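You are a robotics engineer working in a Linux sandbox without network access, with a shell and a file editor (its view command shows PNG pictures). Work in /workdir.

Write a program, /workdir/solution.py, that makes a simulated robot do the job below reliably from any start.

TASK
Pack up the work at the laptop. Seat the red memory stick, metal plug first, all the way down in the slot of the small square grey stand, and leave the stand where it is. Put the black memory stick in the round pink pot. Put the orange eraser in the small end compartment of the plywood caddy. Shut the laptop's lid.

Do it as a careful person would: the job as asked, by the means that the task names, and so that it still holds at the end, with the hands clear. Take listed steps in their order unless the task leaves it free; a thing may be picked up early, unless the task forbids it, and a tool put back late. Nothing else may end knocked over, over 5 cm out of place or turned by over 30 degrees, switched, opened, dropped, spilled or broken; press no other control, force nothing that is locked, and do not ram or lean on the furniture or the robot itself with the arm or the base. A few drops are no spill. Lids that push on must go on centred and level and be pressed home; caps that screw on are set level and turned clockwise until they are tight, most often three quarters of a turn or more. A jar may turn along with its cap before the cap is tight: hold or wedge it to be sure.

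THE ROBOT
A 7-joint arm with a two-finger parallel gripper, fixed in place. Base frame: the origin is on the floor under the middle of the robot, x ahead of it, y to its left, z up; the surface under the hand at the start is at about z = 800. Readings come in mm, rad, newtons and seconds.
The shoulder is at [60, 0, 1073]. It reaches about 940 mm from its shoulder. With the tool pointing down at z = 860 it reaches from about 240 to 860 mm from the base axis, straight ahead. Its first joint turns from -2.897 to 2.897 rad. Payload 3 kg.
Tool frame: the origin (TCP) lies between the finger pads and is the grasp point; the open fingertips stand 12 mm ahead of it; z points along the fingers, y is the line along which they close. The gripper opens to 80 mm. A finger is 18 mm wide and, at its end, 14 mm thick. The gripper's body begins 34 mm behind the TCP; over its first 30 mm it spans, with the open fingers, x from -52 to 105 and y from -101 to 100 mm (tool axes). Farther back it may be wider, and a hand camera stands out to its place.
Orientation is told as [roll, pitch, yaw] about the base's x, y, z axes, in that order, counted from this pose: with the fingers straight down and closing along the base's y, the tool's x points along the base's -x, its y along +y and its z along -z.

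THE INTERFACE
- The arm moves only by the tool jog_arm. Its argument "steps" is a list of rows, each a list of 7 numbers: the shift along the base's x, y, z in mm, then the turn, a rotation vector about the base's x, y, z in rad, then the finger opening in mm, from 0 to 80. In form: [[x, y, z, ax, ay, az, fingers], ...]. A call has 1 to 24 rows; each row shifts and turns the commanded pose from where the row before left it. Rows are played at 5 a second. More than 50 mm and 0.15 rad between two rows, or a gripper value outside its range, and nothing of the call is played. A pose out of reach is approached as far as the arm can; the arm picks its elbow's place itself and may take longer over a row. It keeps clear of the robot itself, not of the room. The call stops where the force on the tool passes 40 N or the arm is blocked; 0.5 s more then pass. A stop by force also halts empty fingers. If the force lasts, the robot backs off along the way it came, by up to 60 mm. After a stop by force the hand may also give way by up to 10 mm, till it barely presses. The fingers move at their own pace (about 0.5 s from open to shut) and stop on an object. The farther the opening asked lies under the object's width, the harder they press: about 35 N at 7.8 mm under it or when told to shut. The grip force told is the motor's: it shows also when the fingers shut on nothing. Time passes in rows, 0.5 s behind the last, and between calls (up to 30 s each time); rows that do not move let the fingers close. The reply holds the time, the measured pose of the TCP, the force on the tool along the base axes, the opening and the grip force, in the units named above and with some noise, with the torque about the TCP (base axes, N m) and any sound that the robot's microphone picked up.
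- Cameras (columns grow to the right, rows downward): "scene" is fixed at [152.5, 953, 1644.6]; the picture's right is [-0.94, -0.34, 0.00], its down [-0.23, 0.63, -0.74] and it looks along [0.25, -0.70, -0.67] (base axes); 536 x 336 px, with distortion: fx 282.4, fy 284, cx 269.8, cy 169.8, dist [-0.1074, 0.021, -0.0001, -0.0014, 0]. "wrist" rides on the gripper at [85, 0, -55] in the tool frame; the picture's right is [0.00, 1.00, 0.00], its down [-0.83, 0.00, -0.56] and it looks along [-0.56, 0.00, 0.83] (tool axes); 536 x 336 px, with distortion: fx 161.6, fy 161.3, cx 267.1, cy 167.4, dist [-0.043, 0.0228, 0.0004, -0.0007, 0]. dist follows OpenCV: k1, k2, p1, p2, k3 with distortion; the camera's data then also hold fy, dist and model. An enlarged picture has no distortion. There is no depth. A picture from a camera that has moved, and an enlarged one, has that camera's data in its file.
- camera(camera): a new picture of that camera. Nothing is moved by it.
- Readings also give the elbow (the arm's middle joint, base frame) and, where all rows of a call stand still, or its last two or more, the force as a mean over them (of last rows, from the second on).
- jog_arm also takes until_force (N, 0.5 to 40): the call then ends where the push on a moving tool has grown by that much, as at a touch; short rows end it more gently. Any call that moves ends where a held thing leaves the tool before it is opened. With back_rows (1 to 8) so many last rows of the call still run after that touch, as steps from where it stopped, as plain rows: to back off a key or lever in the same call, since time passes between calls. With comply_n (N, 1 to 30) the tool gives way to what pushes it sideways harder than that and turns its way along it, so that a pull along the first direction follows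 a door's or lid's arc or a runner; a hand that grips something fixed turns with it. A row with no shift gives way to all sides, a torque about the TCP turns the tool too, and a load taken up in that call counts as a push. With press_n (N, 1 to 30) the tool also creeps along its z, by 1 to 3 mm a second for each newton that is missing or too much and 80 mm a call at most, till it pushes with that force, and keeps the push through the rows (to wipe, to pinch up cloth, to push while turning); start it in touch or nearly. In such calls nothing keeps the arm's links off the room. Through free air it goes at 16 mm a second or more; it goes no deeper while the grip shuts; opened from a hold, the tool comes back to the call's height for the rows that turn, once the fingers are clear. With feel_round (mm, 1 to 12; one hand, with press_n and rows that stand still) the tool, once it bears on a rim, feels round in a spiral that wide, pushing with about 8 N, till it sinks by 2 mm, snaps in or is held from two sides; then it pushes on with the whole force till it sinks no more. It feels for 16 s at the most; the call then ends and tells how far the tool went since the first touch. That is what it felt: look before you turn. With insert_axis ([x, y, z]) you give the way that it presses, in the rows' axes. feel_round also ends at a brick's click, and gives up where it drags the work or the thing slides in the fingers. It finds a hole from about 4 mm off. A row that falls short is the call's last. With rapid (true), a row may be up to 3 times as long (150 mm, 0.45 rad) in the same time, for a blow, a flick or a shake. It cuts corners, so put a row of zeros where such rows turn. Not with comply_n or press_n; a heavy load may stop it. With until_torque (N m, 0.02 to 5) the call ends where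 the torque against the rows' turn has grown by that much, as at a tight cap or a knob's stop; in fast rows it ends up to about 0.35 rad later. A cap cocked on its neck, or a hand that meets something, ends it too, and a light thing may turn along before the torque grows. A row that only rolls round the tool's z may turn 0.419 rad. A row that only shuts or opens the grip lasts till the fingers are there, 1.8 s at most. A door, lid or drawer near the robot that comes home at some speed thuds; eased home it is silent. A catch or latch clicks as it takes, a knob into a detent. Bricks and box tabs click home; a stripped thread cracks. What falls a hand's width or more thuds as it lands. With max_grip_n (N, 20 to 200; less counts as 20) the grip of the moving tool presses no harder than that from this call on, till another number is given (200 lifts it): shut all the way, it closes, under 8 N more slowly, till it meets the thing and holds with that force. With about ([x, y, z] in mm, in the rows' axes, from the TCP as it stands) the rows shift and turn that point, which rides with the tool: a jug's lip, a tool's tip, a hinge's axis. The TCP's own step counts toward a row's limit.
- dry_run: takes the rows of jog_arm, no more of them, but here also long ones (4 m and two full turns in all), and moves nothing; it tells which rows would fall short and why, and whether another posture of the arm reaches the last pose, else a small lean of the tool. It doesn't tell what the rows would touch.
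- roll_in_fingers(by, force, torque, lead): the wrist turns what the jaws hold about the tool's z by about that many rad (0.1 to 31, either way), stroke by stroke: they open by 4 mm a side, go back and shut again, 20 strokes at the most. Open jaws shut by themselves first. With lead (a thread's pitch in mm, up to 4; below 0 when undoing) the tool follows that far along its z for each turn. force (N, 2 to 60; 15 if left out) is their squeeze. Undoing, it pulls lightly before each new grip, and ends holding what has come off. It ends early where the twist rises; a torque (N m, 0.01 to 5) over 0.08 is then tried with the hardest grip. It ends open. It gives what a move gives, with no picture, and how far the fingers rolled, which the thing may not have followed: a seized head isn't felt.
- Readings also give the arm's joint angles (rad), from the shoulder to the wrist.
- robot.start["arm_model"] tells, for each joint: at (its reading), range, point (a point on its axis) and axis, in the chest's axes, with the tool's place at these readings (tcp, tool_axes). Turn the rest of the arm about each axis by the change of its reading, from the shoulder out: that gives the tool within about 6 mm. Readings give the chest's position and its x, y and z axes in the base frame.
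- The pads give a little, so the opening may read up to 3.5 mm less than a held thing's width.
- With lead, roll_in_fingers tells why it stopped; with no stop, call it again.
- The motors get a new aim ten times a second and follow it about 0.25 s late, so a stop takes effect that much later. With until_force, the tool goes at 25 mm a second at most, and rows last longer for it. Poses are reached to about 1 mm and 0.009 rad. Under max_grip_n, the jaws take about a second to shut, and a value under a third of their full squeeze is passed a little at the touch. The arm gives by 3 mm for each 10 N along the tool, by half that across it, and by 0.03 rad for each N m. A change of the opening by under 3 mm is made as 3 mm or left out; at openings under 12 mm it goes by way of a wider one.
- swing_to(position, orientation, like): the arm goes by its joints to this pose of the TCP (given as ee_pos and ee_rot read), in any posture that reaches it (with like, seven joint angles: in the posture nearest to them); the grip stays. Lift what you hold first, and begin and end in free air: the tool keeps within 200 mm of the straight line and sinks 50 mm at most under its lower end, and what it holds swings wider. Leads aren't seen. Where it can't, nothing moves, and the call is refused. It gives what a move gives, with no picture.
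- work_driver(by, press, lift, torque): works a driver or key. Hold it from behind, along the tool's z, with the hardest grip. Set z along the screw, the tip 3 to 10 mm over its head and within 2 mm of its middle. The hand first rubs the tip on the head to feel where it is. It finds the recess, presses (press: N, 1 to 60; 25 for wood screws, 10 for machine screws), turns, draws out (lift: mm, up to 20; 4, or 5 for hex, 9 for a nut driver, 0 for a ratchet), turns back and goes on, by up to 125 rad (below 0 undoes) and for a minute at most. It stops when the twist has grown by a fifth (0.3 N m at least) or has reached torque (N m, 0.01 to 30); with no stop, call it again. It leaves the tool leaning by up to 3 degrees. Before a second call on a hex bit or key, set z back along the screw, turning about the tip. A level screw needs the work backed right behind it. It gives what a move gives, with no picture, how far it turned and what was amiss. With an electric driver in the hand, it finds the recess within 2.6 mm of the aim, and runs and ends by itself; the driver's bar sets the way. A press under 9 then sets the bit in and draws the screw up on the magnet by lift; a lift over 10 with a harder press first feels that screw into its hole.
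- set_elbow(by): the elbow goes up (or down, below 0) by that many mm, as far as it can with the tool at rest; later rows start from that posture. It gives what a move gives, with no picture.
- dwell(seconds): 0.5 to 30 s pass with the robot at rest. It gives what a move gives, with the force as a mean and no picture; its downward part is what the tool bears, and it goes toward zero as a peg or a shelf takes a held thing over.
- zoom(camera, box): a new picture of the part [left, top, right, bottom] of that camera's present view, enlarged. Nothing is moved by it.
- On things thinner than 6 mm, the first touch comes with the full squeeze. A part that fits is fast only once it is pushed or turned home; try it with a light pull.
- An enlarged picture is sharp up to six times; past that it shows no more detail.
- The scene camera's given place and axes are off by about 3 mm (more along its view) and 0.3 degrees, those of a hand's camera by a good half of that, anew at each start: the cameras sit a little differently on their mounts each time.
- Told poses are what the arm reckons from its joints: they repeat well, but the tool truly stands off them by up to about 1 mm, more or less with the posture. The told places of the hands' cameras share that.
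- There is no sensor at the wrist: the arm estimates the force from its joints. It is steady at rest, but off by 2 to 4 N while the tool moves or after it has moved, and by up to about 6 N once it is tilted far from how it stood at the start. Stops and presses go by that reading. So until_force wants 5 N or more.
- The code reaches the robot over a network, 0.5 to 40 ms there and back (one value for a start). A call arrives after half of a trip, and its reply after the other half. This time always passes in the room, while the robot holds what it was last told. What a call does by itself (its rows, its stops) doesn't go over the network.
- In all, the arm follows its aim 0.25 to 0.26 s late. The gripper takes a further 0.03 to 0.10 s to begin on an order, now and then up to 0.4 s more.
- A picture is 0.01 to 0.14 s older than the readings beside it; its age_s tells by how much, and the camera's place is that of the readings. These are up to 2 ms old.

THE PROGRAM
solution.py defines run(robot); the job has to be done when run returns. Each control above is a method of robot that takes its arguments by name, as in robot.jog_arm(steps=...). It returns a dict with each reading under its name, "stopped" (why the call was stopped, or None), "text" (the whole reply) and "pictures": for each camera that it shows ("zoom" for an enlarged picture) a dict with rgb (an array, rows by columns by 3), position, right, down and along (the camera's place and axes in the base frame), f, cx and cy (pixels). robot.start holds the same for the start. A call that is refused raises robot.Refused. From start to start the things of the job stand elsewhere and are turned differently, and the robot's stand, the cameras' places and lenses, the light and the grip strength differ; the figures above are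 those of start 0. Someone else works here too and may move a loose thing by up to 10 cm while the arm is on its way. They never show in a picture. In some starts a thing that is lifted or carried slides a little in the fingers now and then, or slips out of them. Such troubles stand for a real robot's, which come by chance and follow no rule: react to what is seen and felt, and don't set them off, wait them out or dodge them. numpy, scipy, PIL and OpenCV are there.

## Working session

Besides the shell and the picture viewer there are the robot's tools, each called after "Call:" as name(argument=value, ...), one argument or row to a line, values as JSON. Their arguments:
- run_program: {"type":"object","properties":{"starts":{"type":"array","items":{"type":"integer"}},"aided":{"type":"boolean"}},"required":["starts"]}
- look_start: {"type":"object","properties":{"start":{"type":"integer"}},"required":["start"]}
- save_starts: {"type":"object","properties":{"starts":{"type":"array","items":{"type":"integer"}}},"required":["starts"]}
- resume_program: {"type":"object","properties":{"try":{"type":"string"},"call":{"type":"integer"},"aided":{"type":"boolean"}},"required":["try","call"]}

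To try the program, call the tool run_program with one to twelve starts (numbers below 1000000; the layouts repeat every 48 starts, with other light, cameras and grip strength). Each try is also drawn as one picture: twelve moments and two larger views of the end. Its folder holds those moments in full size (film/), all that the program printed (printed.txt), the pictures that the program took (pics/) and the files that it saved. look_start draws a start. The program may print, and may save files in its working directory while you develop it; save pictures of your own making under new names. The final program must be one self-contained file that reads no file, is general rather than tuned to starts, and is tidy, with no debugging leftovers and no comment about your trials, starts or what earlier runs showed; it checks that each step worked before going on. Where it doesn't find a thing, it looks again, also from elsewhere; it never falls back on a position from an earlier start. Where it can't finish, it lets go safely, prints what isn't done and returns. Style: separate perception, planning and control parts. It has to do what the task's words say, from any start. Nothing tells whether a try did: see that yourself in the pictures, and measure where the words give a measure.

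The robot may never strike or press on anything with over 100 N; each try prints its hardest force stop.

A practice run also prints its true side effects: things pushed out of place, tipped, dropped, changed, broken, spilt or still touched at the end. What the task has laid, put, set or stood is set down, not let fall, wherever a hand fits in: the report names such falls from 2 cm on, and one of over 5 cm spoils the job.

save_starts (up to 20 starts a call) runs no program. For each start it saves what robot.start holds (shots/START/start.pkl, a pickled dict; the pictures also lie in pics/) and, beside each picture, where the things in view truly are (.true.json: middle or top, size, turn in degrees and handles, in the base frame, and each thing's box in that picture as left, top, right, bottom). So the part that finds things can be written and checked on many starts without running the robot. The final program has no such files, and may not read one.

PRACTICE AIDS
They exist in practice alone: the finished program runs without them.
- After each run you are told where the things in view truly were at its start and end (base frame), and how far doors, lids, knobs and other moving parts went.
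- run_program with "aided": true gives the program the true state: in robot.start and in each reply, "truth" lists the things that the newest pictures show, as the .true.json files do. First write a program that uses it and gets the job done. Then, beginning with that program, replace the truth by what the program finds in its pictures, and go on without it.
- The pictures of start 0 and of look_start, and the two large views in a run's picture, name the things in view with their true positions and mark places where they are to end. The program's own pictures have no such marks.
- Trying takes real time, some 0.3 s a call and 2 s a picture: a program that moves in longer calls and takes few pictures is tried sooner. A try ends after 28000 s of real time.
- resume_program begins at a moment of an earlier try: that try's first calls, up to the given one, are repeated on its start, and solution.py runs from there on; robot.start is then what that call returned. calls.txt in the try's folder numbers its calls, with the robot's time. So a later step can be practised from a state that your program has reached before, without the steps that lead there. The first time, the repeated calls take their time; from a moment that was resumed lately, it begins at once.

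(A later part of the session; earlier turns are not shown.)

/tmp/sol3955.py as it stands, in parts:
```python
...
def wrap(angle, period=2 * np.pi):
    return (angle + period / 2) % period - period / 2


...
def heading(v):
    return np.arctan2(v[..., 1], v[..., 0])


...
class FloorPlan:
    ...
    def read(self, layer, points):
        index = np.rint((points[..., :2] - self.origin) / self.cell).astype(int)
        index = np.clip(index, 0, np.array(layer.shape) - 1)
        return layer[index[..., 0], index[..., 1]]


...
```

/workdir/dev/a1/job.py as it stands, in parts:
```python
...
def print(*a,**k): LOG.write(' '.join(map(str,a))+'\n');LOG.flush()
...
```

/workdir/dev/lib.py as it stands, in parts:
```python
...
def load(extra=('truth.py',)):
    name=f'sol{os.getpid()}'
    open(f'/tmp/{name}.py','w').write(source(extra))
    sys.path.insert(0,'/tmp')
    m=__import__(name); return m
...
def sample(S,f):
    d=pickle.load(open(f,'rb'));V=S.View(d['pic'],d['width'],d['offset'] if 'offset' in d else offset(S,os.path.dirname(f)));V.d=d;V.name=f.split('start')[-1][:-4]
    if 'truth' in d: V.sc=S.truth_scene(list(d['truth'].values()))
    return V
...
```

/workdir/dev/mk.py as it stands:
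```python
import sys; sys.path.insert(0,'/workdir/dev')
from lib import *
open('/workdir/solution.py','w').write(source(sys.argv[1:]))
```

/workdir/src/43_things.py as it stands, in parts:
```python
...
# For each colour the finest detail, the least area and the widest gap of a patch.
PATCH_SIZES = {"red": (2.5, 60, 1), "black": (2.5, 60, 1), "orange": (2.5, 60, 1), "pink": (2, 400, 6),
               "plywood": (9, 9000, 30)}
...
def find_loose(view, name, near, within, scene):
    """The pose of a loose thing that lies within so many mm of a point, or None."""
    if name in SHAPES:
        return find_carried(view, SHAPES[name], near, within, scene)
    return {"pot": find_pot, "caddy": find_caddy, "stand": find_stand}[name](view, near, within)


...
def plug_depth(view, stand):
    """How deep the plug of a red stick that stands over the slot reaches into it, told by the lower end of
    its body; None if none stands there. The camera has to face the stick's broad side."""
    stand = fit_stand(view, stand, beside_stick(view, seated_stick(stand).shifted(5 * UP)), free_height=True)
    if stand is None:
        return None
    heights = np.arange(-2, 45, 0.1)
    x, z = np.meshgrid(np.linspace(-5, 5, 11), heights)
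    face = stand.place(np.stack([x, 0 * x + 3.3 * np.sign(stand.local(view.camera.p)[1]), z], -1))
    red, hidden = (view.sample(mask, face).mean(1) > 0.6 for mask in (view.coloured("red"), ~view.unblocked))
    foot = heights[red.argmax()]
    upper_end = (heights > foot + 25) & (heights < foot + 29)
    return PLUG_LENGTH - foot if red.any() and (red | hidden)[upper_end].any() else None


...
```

View /workdir/view/a.png

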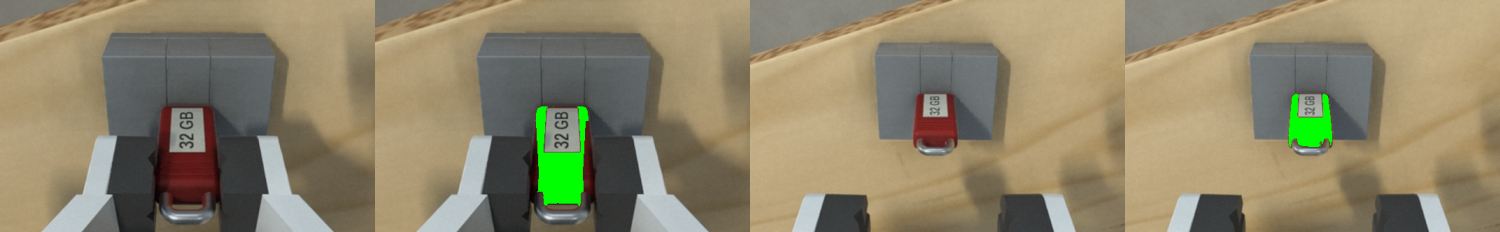

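```bash
cd /workdir && export OMP_NUM_THREADS=1 OPENBLAS_NUM_THREADS=1 && python3 - <<'E'
p='/workdir/src/43_things.py';s=open(p).read()
s=s.replace("x, z = np.meshgrid(np.linspace(-5, 5, 11), heights)","x, z = np.meshgrid([-6.6, -6.1, -5.6, 5.6, 6.1, 6.6], heights)").replace("view.sample(mask, face).mean(1) > 0.6 for","view.sample(mask, face).mean(1) > 0.4 for")
s=s.replace('"red": (2.5, 60, 1)','"red": (1.5, 60, 1)')
open(p,'w').write(s)
E
cd dev; python3 - <<'E'
from lib import *; S=load(); import numpy as np
for r in sorted(glob.glob('../runs/013_*')):
    o=[]
    for f in sorted(glob.glob(r+'/v*touch.pkl')[:3]+glob.glob(r+'/v*push.pkl')+glob.glob(r+'/v*seated.pkl')):
        V=sample(S,f);d=S.plug_depth(V,V.sc.poses['stand']);o.append((841-int(V.d['truth']['red memory stick']['centre'][2]),d and float(round(d,1))))
    print(o)
o=[]
for f in sorted(glob.glob('../runs/01[03]_*/*look_red.pkl')):
    V=sample(S,f);t=V.sc.poses['red stick'];p=S.find_loose(V,'red stick',t.p+[5,5,0],36,V.sc);o.append(p and (p.p-t.p).round(1).tolist()+[round(float(np.degrees(S.wrap(S.heading(p.R[:,1])-S.heading(t.R[:,1]),np.pi))),1)])
print(o)
E
cd ..; python3 dev/mk.py truth.py dbg.py
```

```text
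[(0, 0.7), (0, -0.0), (0, -0.8), (6, 6.4), (11, 11.2), (11, 11.2), (11, 11.1), (11, 11.1)]
[(2, 2.7), (6, 6.1), (11, 11.3), (11, 11.2), (11, 10.9), (11, 11.0)]
[(0, -0.6), (0, -0.2), (0, -0.9), (0, 0.3), (0, 0.3), (0, 0.5), (0, 0.6), (36, None)]
[(3, 3.4), (6, 6.2), (11, 11.1), (11, 11.3), (11, 11.2), (11, 11.4)]
[[-0.7, 0.7, 0.0, 0.5], [-2.0, 0.2, 0.0, 0.9], [-1.9, 1.0, 0.0, 0.1], [-0.1, 0.6, 0.0, 0.4], [0.4, 0.3, 0.0, 0.2], [0.4, 0.5, 0.0, -0.2], [0.6, 0.8, 0.0, -0.1], [0.3, 0.4, 0.0, -0.4], [0.6, 0.7, 0.0, 0.2], [-0.5, -0.7, 0.0, 0.4], [-0.3, 0.2, 0.0, -1.8], [0.0, 0.9, 0.0, -0.0], [-0.4, -0.0, 0.0, -0.1], [-0.4, -0.4, 0.0, -0.5], [0.9, 0.9, 0.0, 0.2], [0.4, -0.1, 0.0, -0.6], [0.0, 1.1, 0.0, -0.0], [1.5, -0.7, 0.0, 0.5]]
```

Call:
run_program(
  starts=[5],
  aided=true,
)

```text
start 5: the program ran to its end; ended at 244 s after 161 calls; force stops 0; side effects: none; picture: runs/015_start5/film.png
truly, at the start (base frame, mm): red memory stick middle [308.0, 181.0, 804.0], turned -45.0 degrees; memory stick stand middle [328.0, 315.0, 808.0], turned -138.0 degrees; memory stick middle [209.0, 252.0, 804.0], turned -45.0 degrees; printed pot middle [151.0, 492.0, 822.0], turned -121.0 degrees; eraser middle [547.0, 175.0, 806.0], turned 82.0 degrees; plywood caddy middle [688.0, 547.0, 833.0], turned -45.0 degrees; laptop lid middle [755.0, 67.0, 919.0], turned to 100.0 degrees (shut 0.0, open 125.0); clean print sheet middle [455.0, 391.0, 801.0], turned -45.0 degrees; sponge middle [304.0, 488.0, 816.0]
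truly, at the end (base frame, mm): red memory stick middle [329.0, 316.0, 830.0], turned -138.0 degrees; memory stick stand middle [329.0, 316.0, 808.0], turned -137.0 degrees; memory stick middle [143.0, 498.0, 829.0], turned -118.0 degrees; printed pot middle [150.0, 493.0, 822.0], turned -121.0 degrees; eraser middle [773.0, 472.0, 810.0], turned 90.0 degrees; plywood caddy middle [688.0, 547.0, 833.0], turned -45.0 degrees; laptop lid middle [662.0, -25.0, 813.0], turned to -0.0 degrees (shut 0.0, open 125.0); laptop middle [662.0, -25.0, 805.0], turned -45.0 degrees
truly, parts that move: laptop lid turns from 0 (shut) to 125 (open) degrees: 100 at the start, -0 to 100 on the way, -0 at the end; pliers handle turns from 0 (shut) to 28 (open) degrees: 0 at the start, 0 to 0 on the way, 0 at the end; spray cleaner trigger turns from 0 (shut) to 20 (open) degrees: -0 at the start, -0 to -0 on the way, -0 at the end
done
```

```bash
cd /workdir && cat runs/015_start5/log.txt | cut -c1-150
```

```text
[0|3] bench (np.float64(45.5), 931)
[18|22] bench (np.float64(44.7), 948)
[28|25] v012_inspect_laptop_ err [0.8, -0.1, 0.0] -0.2 lid 99.0
[34|29] v013_inspect_caddy err [-2.6, -1.8, 0.0] -0.3
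[37|31] v014_inspect_pot err [0.7, 0.3, 0.0] 0.0
[42|34] v015_inspect_stand err [0.7, 0.1, -0.0] 0.5
[44|36] v016_inspect_eraser err [0.7, 0.1, 0.0] -0.3
[48|39] v017_inspect_black err [1.3, 0.5, 0.0] -0.6
[50|41] v018_inspect_red err [1.1, 0.7, 0.0] 0.3
[53|43] v019_inspect_red err [1.0, 0.9, 0.0] 0.2
[53|43] plan_red_upright cost 5+5 gaps 21 7 mid z 25
[79|58] let go red stick [0.14, 0.0, -0.17]
[87|63] v021_inspect_red err [-0.2, 0.5, 0.0] 0.5
[89|65] v022_inspect_stand err [0.1, 0.7, -0.0] 0.5
[89|65] plan_red_into_stand cost 0+0 gaps 55 55 mid z 29
[106|78] v025_find_slot_ [-0.24, -9.6] 0.02 z 858.1 lag [-0.35, -0.51]
[110|82] v026_find_slot_ [0.16, 0.18] 0.09 z 858.1 lag [-0.61, -0.35]
[112|86] v027_find_slot_ [0.07, 0.17] 0.0 z 858.3 lag [-0.47, -0.19]
[116|90] v028_find_slot_ [-0.13, 0.28] 0.01 z 858.0 lag [-0.65, -0.2]
[120|93] entered 2.8 lag [-1.0, -0.26]
[126|95] heard snap
[126|96] v029_depth_seen_ 11.4
[126|96] pushed 11.1 True
[126|96] let go red stick [0.34, 0.45, 2.0]
[130|99] v030_depth_seen_ 11.3
[130|99] seat_red_stick DONE
[133|101] v031_inspect_pot err [1.0, 0.3, 0.0] 0.0
[136|104] v032_inspect_black err [1.3, 0.6, 0.0] 0.3
[136|104] plan_black_into_pot cost 3+6 gaps 46 21 mid z 41
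[168|121] let go black stick [0.05, 0.42, 0.2]
[175|125] put_black_stick DONE
[182|130] v036_inspect_caddy err [-2.3, -0.5, 0.0] -0.1
[185|132] v037_inspect_eraser err [0.9, 0.4, 0.0] 0.2
[185|132] plan_eraser_into_caddy cost 1+11 gaps 16 9 mid z 38
[208|144] let go eraser [-0.05, -0.22, 0.56]
[214|148] put_eraser DONE
[219|151] v041_inspect_laptop_ err [1.2, -0.2, 0.0] -0.1 lid 99.0
[244|161] v042_inspect_laptop_ err [2.3, -0.7, 0.0] -0.5 lid 0.0
[244|161] shut_lid DONE
[244|161] END [] cpu 28.36
```

View /workdir/runs/015_start5/film.png

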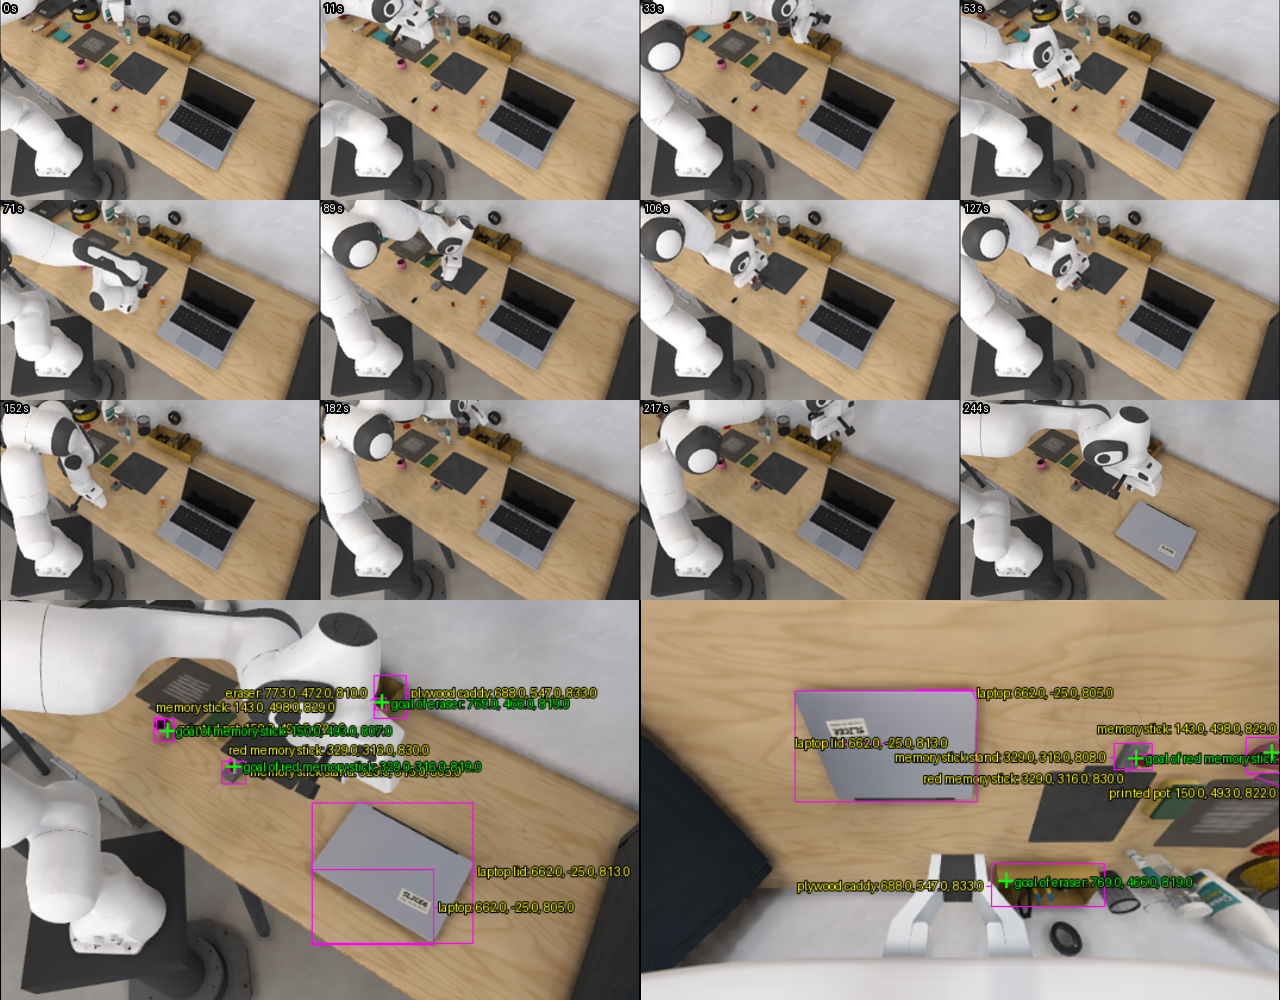

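```bash
cd /workdir && cat > dev/sum.py <<'E'
import sys,glob,re,ast
for r in sorted(glob.glob(f'/workdir/runs/{sys.argv[1]}_*'),key=lambda r:int(r.split('start')[-1])):
    L=open(r+'/log.txt').read().splitlines();o=[];n=sum('find_slot' in l for l in L)
    for l in L:
        m=re.search(r'inspect_(\w*) err (\[.*\]) (\S+)',l)
        if m:
            e=ast.literal_eval(m[2]);lim={'caddy':5,'laptop_':5,'pot':3}.get(m[1],2.6)
            if sum(x*x for x in e)**.5>lim or abs(float(m[3]))>2.2 or ('lid' in l and float(l.split()[-1]) not in (0,1,97,98,99,100,101,102,103)): o.append(l)
        elif re.search(r'cost (\d+)\+(\d+)',l):
            a,b=map(int,re.search(r'cost (\d+)\+(\d+)',l).groups());z=int(l.split()[-1])
            if a+b>19 or 'reloc' in l or z>45: o.append(l)
        elif 'depth_seen' in l:
            if l.endswith('None') or float(l.split()[-1])<10.4: o.append(l)
        elif not re.search(r'find_slot|DONE|let go|entered|heard snap|pushed.*True|bench \(|END \[\]|inspect_\w* at ',l): o.append(l)
    print('==',r.split('/')[-1],'tries',n,L[-1] if 'END []' in L[-1] else 'FAILED')
    for l in o[:int(sys.argv[2]) if len(sys.argv)>2 else 14]: print('  ',l[:170])
    if len(o)>14: print('   ...',len(o))
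E
```

```text
(no output)
```

Call:
run_program(
  starts=[0,1,2,4,6,11],
  aided=true,
)

```text
start 0: the program ran to its end; ended at 243 s after 176 calls; force stops 0; side effects: eraser was let fall 2 cm into its place; picture: runs/016_start0/film.png
truly, at the start (base frame, mm): red memory stick middle [346.0, 310.0, 804.0], turned -90.0 degrees; memory stick stand middle [351.0, 156.0, 808.0], turned 12.0 degrees; memory stick middle [326.0, 430.0, 804.0], turned -90.0 degrees; printed pot middle [307.0, 589.0, 822.0], turned -47.0 degrees; eraser middle [664.0, 174.0, 806.0], turned 13.0 degrees; plywood caddy middle [838.0, 163.0, 833.0], turned -88.0 degrees; laptop lid middle [581.0, -87.0, 919.0], turned to 100.0 degrees (shut 0.0, open 125.0); laptop middle [454.0, -87.0, 805.0], turned -90.0 degrees
truly, at the end (base frame, mm): red memory stick middle [352.0, 156.0, 830.0], turned -168.0 degrees; memory stick stand middle [352.0, 156.0, 808.0], turned 12.0 degrees; printed pot middle [306.0, 590.0, 822.0], turned -48.0 degrees; eraser middle [836.0, 49.0, 810.0], turned -87.0 degrees; plywood caddy middle [838.0, 163.0, 833.0], turned -88.0 degrees; laptop lid middle [454.0, -87.0, 813.0], turned to -0.0 degrees (shut 0.0, open 125.0); laptop middle [454.0, -87.0, 805.0], turned -90.0 degrees
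truly, parts that move: laptop lid turns from 0 (shut) to 125 (open) degrees: 100 at the start, -0 to 100 on the way, -0 at the end; pliers handle turns from 0 (shut) to 28 (open) degrees: 0 at the start, 0 to 0 on the way, 0 at the end
done

start 1: the program ran to its end; ended at 1314 s after 1245 calls; force stops 0; side effects: none; picture: runs/016_start1/film.png
truly, at the start (base frame, mm): red memory stick middle [238.0, 252.0, 804.0], turned -45.0 degrees; memory stick stand middle [518.0, 274.0, 808.0], turned 126.0 degrees; memory stick middle [138.0, 323.0, 804.0], turned -45.0 degrees; printed pot middle [249.0, 342.0, 822.0], turned -142.0 degrees; eraser middle [539.0, 376.0, 806.0], turned -152.0 degrees; plywood caddy middle [617.0, 618.0, 833.0], turned -45.0 degrees; laptop lid middle [684.0, 138.0, 919.0], turned to 100.0 degrees (shut 0.0, open 125.0); full white filament spool middle [353.0, 806.0, 1273.0], turned -45.0 degrees; sponge middle [233.0, 559.0, 816.0]
truly, at the end (base frame, mm): red memory stick middle [425.0, 225.0, 825.0], turned 158.0 degrees; memory stick stand middle [545.0, 287.0, 808.0], turned 126.0 degrees; printed pot middle [250.0, 340.0, 822.0], turned -143.0 degrees; eraser middle [676.0, 527.0, 834.0], turned 110.0 degrees; plywood caddy middle [617.0, 618.0, 833.0], turned -45.0 degrees; laptop lid middle [594.0, 48.0, 813.0], turned to -0.0 degrees (shut 0.0, open 125.0); laptop middle [594.0, 48.0, 805.0], turned -45.0 degrees
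truly, parts that move: laptop lid turns from 0 (shut) to 125 (open) degrees: 100 at the start, -0 to 100 on the way, -0 at the end; pliers handle turns from 0 (shut) to 28 (open) degrees: 0 at the start, 0 to 0 on the way, 0 at the end
["the red stick is not seated in its stand: the plug doesn't go into the slot"]

start 2: the program ran to its end; ended at 462 s after 347 calls; force stops 0; side effects: laptop was pushed out of place; picture: runs/016_start2/film.png
truly, at the start (base frame, mm): red memory stick middle [308.0, 181.0, 804.0], turned -45.0 degrees; memory stick stand middle [462.0, 178.0, 808.0], turned 170.0 degrees; memory stick middle [209.0, 252.0, 804.0], turned -45.0 degrees; printed pot middle [25.0, 419.0, 822.0], turned 68.0 degrees; eraser middle [596.0, 449.0, 806.0], turned -55.0 degrees; plywood caddy middle [759.0, 470.0, 833.0], turned 134.0 degrees; laptop lid middle [755.0, 67.0, 919.0], turned to 100.0 degrees (shut 0.0, open 125.0)
truly, at the end (base frame, mm): red memory stick middle [464.0, 179.0, 830.0], turned 170.0 degrees; memory stick stand middle [464.0, 179.0, 808.0], turned 170.0 degrees; printed pot middle [26.0, 418.0, 822.0], turned 68.0 degrees; eraser middle [648.0, 522.0, 835.0], turned 119.0 degrees; plywood caddy middle [759.0, 470.0, 833.0], turned 134.0 degrees; laptop lid middle [628.0, -60.0, 813.0], turned to -0.0 degrees (shut 0.0, open 125.0); laptop middle [628.0, -60.0, 805.0], turned -44.0 degrees
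truly, parts that move: laptop lid turns from 0 (shut) to 125 (open) degrees: 100 at the start, -0 to 100 on the way, -0 at the end; pliers handle turns from 0 (shut) to 28 (open) degrees: 0 at the start, 0 to 0 on the way, 0 at the end; spray cleaner trigger turns from 0 (shut) to 20 (open) degrees: -0 at the start, -0 to -0 on the way, -0 at the end
["the eraser is not in the caddy's end compartment: the eraser was not found"]

start 4: the program ran to its end; ended at 274 s after 181 calls; force stops 0; side effects: none; picture: runs/016_start4/film.png
truly, at the start (base frame, mm): red memory stick middle [308.0, 181.0, 804.0], turned -45.0 degrees; memory stick stand middle [480.0, 134.0, 808.0], turned -167.0 degrees; memory stick middle [209.0, 252.0, 804.0], turned -45.0 degrees; printed pot middle [153.0, 445.0, 822.0], turned -38.0 degrees; eraser middle [721.0, 361.0, 806.0], turned -27.0 degrees; plywood caddy middle [688.0, 547.0, 833.0], turned -45.0 degrees; laptop lid middle [755.0, 67.0, 919.0], turned to 100.0 degrees (shut 0.0, open 125.0)
truly, at the end (base frame, mm): red memory stick middle [480.0, 134.0, 830.0], turned -167.0 degrees; memory stick stand middle [480.0, 133.0, 808.0], turned -167.0 degrees; memory stick middle [142.0, 446.0, 829.0], turned -117.0 degrees; printed pot middle [153.0, 445.0, 822.0], turned -38.0 degrees; eraser middle [775.0, 472.0, 810.0], turned -89.0 degrees; plywood caddy middle [688.0, 547.0, 833.0], turned -45.0 degrees; laptop lid middle [665.0, -23.0, 813.0], turned to -0.0 degrees (shut 0.0, open 125.0); laptop middle [665.0, -23.0, 805.0], turned -45.0 degrees
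truly, parts that move: laptop lid turns from 0 (shut) to 125 (open) degrees: 100 at the start, -0 to 100 on the way, -0 at the end; pliers handle turns from 0 (shut) to 28 (open) degrees: 0 at the start, 0 to 0 on the way, 0 at the end
done

start 6: the program ran to its end; ended at 258 s after 165 calls; force stops 0; side effects: none; picture: runs/016_start6/film.png
truly, at the start (base frame, mm): red memory stick middle [273.0, 216.0, 804.0], turned -45.0 degrees; memory stick stand middle [589.0, 346.0, 808.0], turned -81.0 degrees; memory stick middle [174.0, 287.0, 804.0], turned -45.0 degrees; printed pot middle [59.0, 588.0, 822.0], turned -85.0 degrees; eraser middle [479.0, 278.0, 806.0], turned -141.0 degrees; plywood caddy middle [680.0, 477.0, 833.0], turned 138.0 degrees; laptop lid middle [720.0, 102.0, 919.0], turned to 100.0 degrees (shut 0.0, open 125.0); clean print sheet middle [419.0, 426.0, 801.0], turned -45.0 degrees; sponge middle [269.0, 523.0, 816.0]; coiled usb lead middle [628.0, 523.0, 866.0], turned -130.0 degrees
truly, at the end (base frame, mm): red memory stick middle [273.0, 216.0, 804.0], turned -45.0 degrees; memory stick stand middle [589.0, 346.0, 808.0], turned -81.0 degrees; memory stick middle [53.0, 596.0, 829.0], turned -147.0 degrees; printed pot middle [59.0, 588.0, 822.0], turned -85.0 degrees; eraser middle [589.0, 545.0, 810.0], turned 178.0 degrees; plywood caddy middle [680.0, 477.0, 833.0], turned 138.0 degrees; laptop lid middle [630.0, 13.0, 813.0], turned to -0.0 degrees (shut 0.0, open 125.0); laptop middle [630.0, 13.0, 805.0], turned -45.0 degrees
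truly, parts that move: laptop lid turns from 0 (shut) to 125 (open) degrees: 100 at the start, -0 to 100 on the way, -0 at the end; pliers handle turns from 0 (shut) to 28 (open) degrees: 0 at the start, 0 to 0 on the way, 0 at the end; spray cleaner trigger turns from 0 (shut) to 20 (open) degrees: -0 at the start, -0 to -0 on the way, -0 at the end
['the red stick is not seated in its stand: the robot refused to move (it found no way there; nothing moved)']

start 11: the program ran to its end; ended at 354 s after 217 calls; force stops 0; side effects: none; picture: runs/016_start11/film.png
truly, at the start (base frame, mm): red memory stick middle [346.0, 10.0, 804.0], turned -90.0 degrees; memory stick stand middle [293.0, -173.0, 808.0], turned -77.0 degrees; memory stick middle [326.0, 130.0, 804.0], turned -90.0 degrees; printed pot middle [329.0, 424.0, 822.0], turned -108.0 degrees; eraser middle [518.0, -167.0, 806.0], turned 131.0 degrees; plywood caddy middle [789.0, -199.0, 833.0], turned -2.0 degrees; laptop lid middle [581.0, -386.0, 919.0], turned to 100.0 degrees (shut 0.0, open 125.0)
truly, at the end (base frame, mm): red memory stick middle [294.0, -173.0, 830.0], turned -77.0 degrees; memory stick stand middle [294.0, -173.0, 808.0], turned -77.0 degrees; printed pot middle [330.0, 422.0, 822.0], turned -107.0 degrees; eraser middle [919.0, -161.0, 835.0], turned 179.0 degrees; plywood caddy middle [789.0, -199.0, 833.0], turned -2.0 degrees; laptop lid middle [454.0, -386.0, 813.0], turned to -0.0 degrees (shut 0.0, open 125.0); laptop middle [454.0, -386.0, 805.0], turned -90.0 degrees; short coiled lead middle [707.0, -192.0, 826.0], turned 68.0 degrees; short coiled lead middle [701.0, -196.0, 811.0], turned -2.0 degrees
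truly, parts that move: laptop lid turns from 0 (shut) to 125 (open) degrees: 100 at the start, -0 to 100 on the way, -0 at the end; pliers handle turns from 0 (shut) to 28 (open) degrees: 0 at the start, 0 to 0 on the way, 0 at the end
done
```

```bash
cd /workdir; ls runs | tail -20; wc -l src/*.py dev/*.py; python3 dev/sum.py 016 60 | cut -c1-220
```

```text
009_start11
010_start0
010_start1
010_start2
011_start1
011_start2
012_start13
012_start9
013_start12
013_start3
013_start5
013_start7
014_start5
015_start5
016_start0
016_start1
016_start11
016_start2
016_start4
016_start6
   144 src/10_head.py
   126 src/20_robot.py
   151 src/30_things.py
   147 src/40_view.py
   143 src/41_fit.py
    99 src/42_room.py
   297 src/43_things.py
   607 src/50_plan.py
    95 src/60_arm.py
    90 src/61_hand.py
   132 src/62_scout.py
    90 src/63_seat.py
   149 src/70_job.py
    46 dev/base.py
    28 dev/c1.py
    97 dev/dbg.py
    21 dev/ex1.py
    18 dev/ex2.py
    37 dev/ex3.py
    20 dev/ex4.py
    16 dev/ex5.py
    13 dev/exh.py
    18 dev/grid.py
    18 dev/kin.py
    30 dev/lib.py
     6 dev/m.py
     3 dev/mk.py
    18 dev/mont.py
    24 dev/ortho.py
     9 dev/p1.py
    22 dev/p10.py
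     8 dev/p11.py
    23 dev/p12.py
    15 dev/p13.py
    10 dev/p2.py
    29 dev/p3.py
    13 dev/p4.py
    13 dev/p5.py
    10 dev/p6.py
    16 dev/p7.py
    17 dev/p8.py
    14 dev/p9.py
     9 dev/pv.py
    17 dev/sum.py
     6 dev/t1.py
    38 dev/t10.py
    44 dev/t11.py
     8 dev/t12.py
     7 dev/t13.py
    19 dev/t14.py
    21 dev/t2.py
    29 dev/t3.py
    13 dev/t4.py
    16 dev/t5.py
    10 dev/t6.py
    22 dev/t7.py
    17 dev/t8.py
    10 dev/t9.py
    10 dev/tab.py
    15 dev/tab2.py
    23 dev/truth.py
    11 dev/w1.py
  3227 total
== 016_start0 tries 7 [243|176] END [] cpu 22.67
   [27|26] v013_inspect_caddy err [-3.7, 3.6, 0.0] -0.4
   [145|119] STOP swing_to the held thing left the tool; the commanded pose is now the measured one [1.1, -0.9, -1.6]
   [145|119] put_black_stick NOWAY the black stick slipped out of the fingers
== 016_start1 tries 225 FAILED
   [278|268] seat_red_stick NOWAY the plug doesn't go into the slot
   [485|480] seat_red_stick NOWAY the plug doesn't go into the slot
   [504|490] v119_inspect_red NONE
   [722|719] seat_red_stick NOWAY the plug doesn't go into the slot
   [742|730] v178_inspect_red err [-3.6, 1.4, 0.0] 179.5
   [975|957] seat_red_stick NOWAY the plug doesn't go into the slot
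   [1186|1171] seat_red_stick NOWAY the plug doesn't go into the slot
   [1247|1207] MOVED eraser [539.0, 376.0, 806.0] [591.0, 417.0, 806.0]
   [1247|1208] MOVED eraser [591.0, 417.0, 806.0] [600.0, 423.0, 806.0]
   [1247|1208] v285_confirms_eraser DOUBT
   [1247|1208] put_eraser NOWAY the eraser has been moved
   [1249|1209] MOVED eraser [600.0, 423.0, 806.0] [612.0, 432.0, 806.0]
   [1255|1214] v287_inspect_eraser NONE
   [1314|1245] END ["the red stick is not seated in its stand: the plug doesn't go into the slot"] cpu 59.34
== 016_start2 tries 7 FAILED
   [168|130] put_black_stick NOWAY the robot refused to move (it found no way there; nothing moved)
   [176|134] STOP swing_to the held thing left the tool; the commanded pose is now the measured one [-0.9, -0.7, 0.9]
   [217|163] plan_eraser_into_caddy NOWAY the hand has no room
   [217|163] plan_relocation cost 4+3 gaps 23 22 mid z 6
   [272|192] STOP swing_to the held thing left the tool; the commanded pose is now the measured one [-1.6, -0.5, 1.6]
   [272|192] put_eraser NOWAY the eraser slipped out of the fingers
   [279|198] v049_inspect_eraser NONE
   [296|204] MOVED eraser [695.0, 297.0, 811.0] [619.0, 260.0, 811.0]
   [296|205] v052_confirms_eraser DOUBT
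   [296|205] put_eraser NOWAY the eraser has been moved
   [297|206] MOVED eraser [618.0, 259.0, 811.0] [610.0, 256.0, 811.0]
   [300|210] v054_inspect_eraser NONE
   [347|245] v066_inspect_eraser NONE
   [384|286] put_eraser NOWAY the eraser was not found
   [394|293] v086_inspect_eraser NONE
   [432|334] put_eraser NOWAY the eraser was not found
   [448|340] MOVED laptop [665.0, -23.0, 805.0] [628.0, -60.0, 805.0]
   [462|346] v106_inspect_laptop_ err [35.6, 34.4, 0.0] -0.3 lid 0.0
   [462|346] END ["the eraser is not in the caddy's end compartment: the eraser was not found"] cpu 63.75
   ... 19
== 016_start4 tries 2 [274|181] END [] cpu 26.34
   [173|125] plan_eraser_into_caddy NOWAY the hand has no room
   [173|125] plan_relocation cost 9+4 gaps 16 29 mid z 6
== 016_start6 tries 0 FAILED
   [68|50] seat_red_stick NOWAY the robot refused to move (it found no way there; nothing moved)
   [80|57] seat_red_stick NOWAY the robot refused to move (it found no way there; nothing moved)
   [94|66] seat_red_stick NOWAY the robot refused to move (it found no way there; nothing moved)
   [107|74] seat_red_stick NOWAY the robot refused to move (it found no way there; nothing moved)
   [122|83] seat_red_stick NOWAY the robot refused to move (it found no way there; nothing moved)
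   [258|160] END ['the red stick is not seated in its stand: the robot refused to move (it found no way there; nothing moved)'] cpu 34.31
== 016_start11 tries 2 [354|216] END [] cpu 68.22
   [55|42] plan_red_upright NOWAY the hand has no room
   [55|42] plan_relocation cost 2+1 gaps 35 35 mid z 4
   [158|113] put_black_stick NOWAY the robot refused to move (it found no way there; nothing moved)
   [214|146] plan_eraser_into_caddy cost 1+23 gaps 16 4 mid z 54
   [214|146] plan_relocation cost 0+1 gaps 28 34 mid z 6
   [229|150] MOVED eraser [518.0, -167.0, 806.0] [489.0, -126.0, 806.0]
   [229|151] v041_confirms_eraser DOUBT
   [229|151] put_eraser NOWAY the eraser has been moved
   [231|152] MOVED eraser [489.0, -126.0, 806.0] [480.0, -114.0, 806.0]
   [237|157] v043_inspect_eraser NONE
   [238|160] plan_eraser_into_caddy cost 1+23 gaps 16 4 mid z 54
   [238|160] plan_relocation cost 0+1 gaps 47 44 mid z 6
   [275|178] plan_eraser_into_caddy cost 0+23 gaps 16 4 mid z 53
   [302|188] v050_confirms_caddy DOUBT
   [312|195] v052_confirms_caddy DOUBT
   ... 15
```

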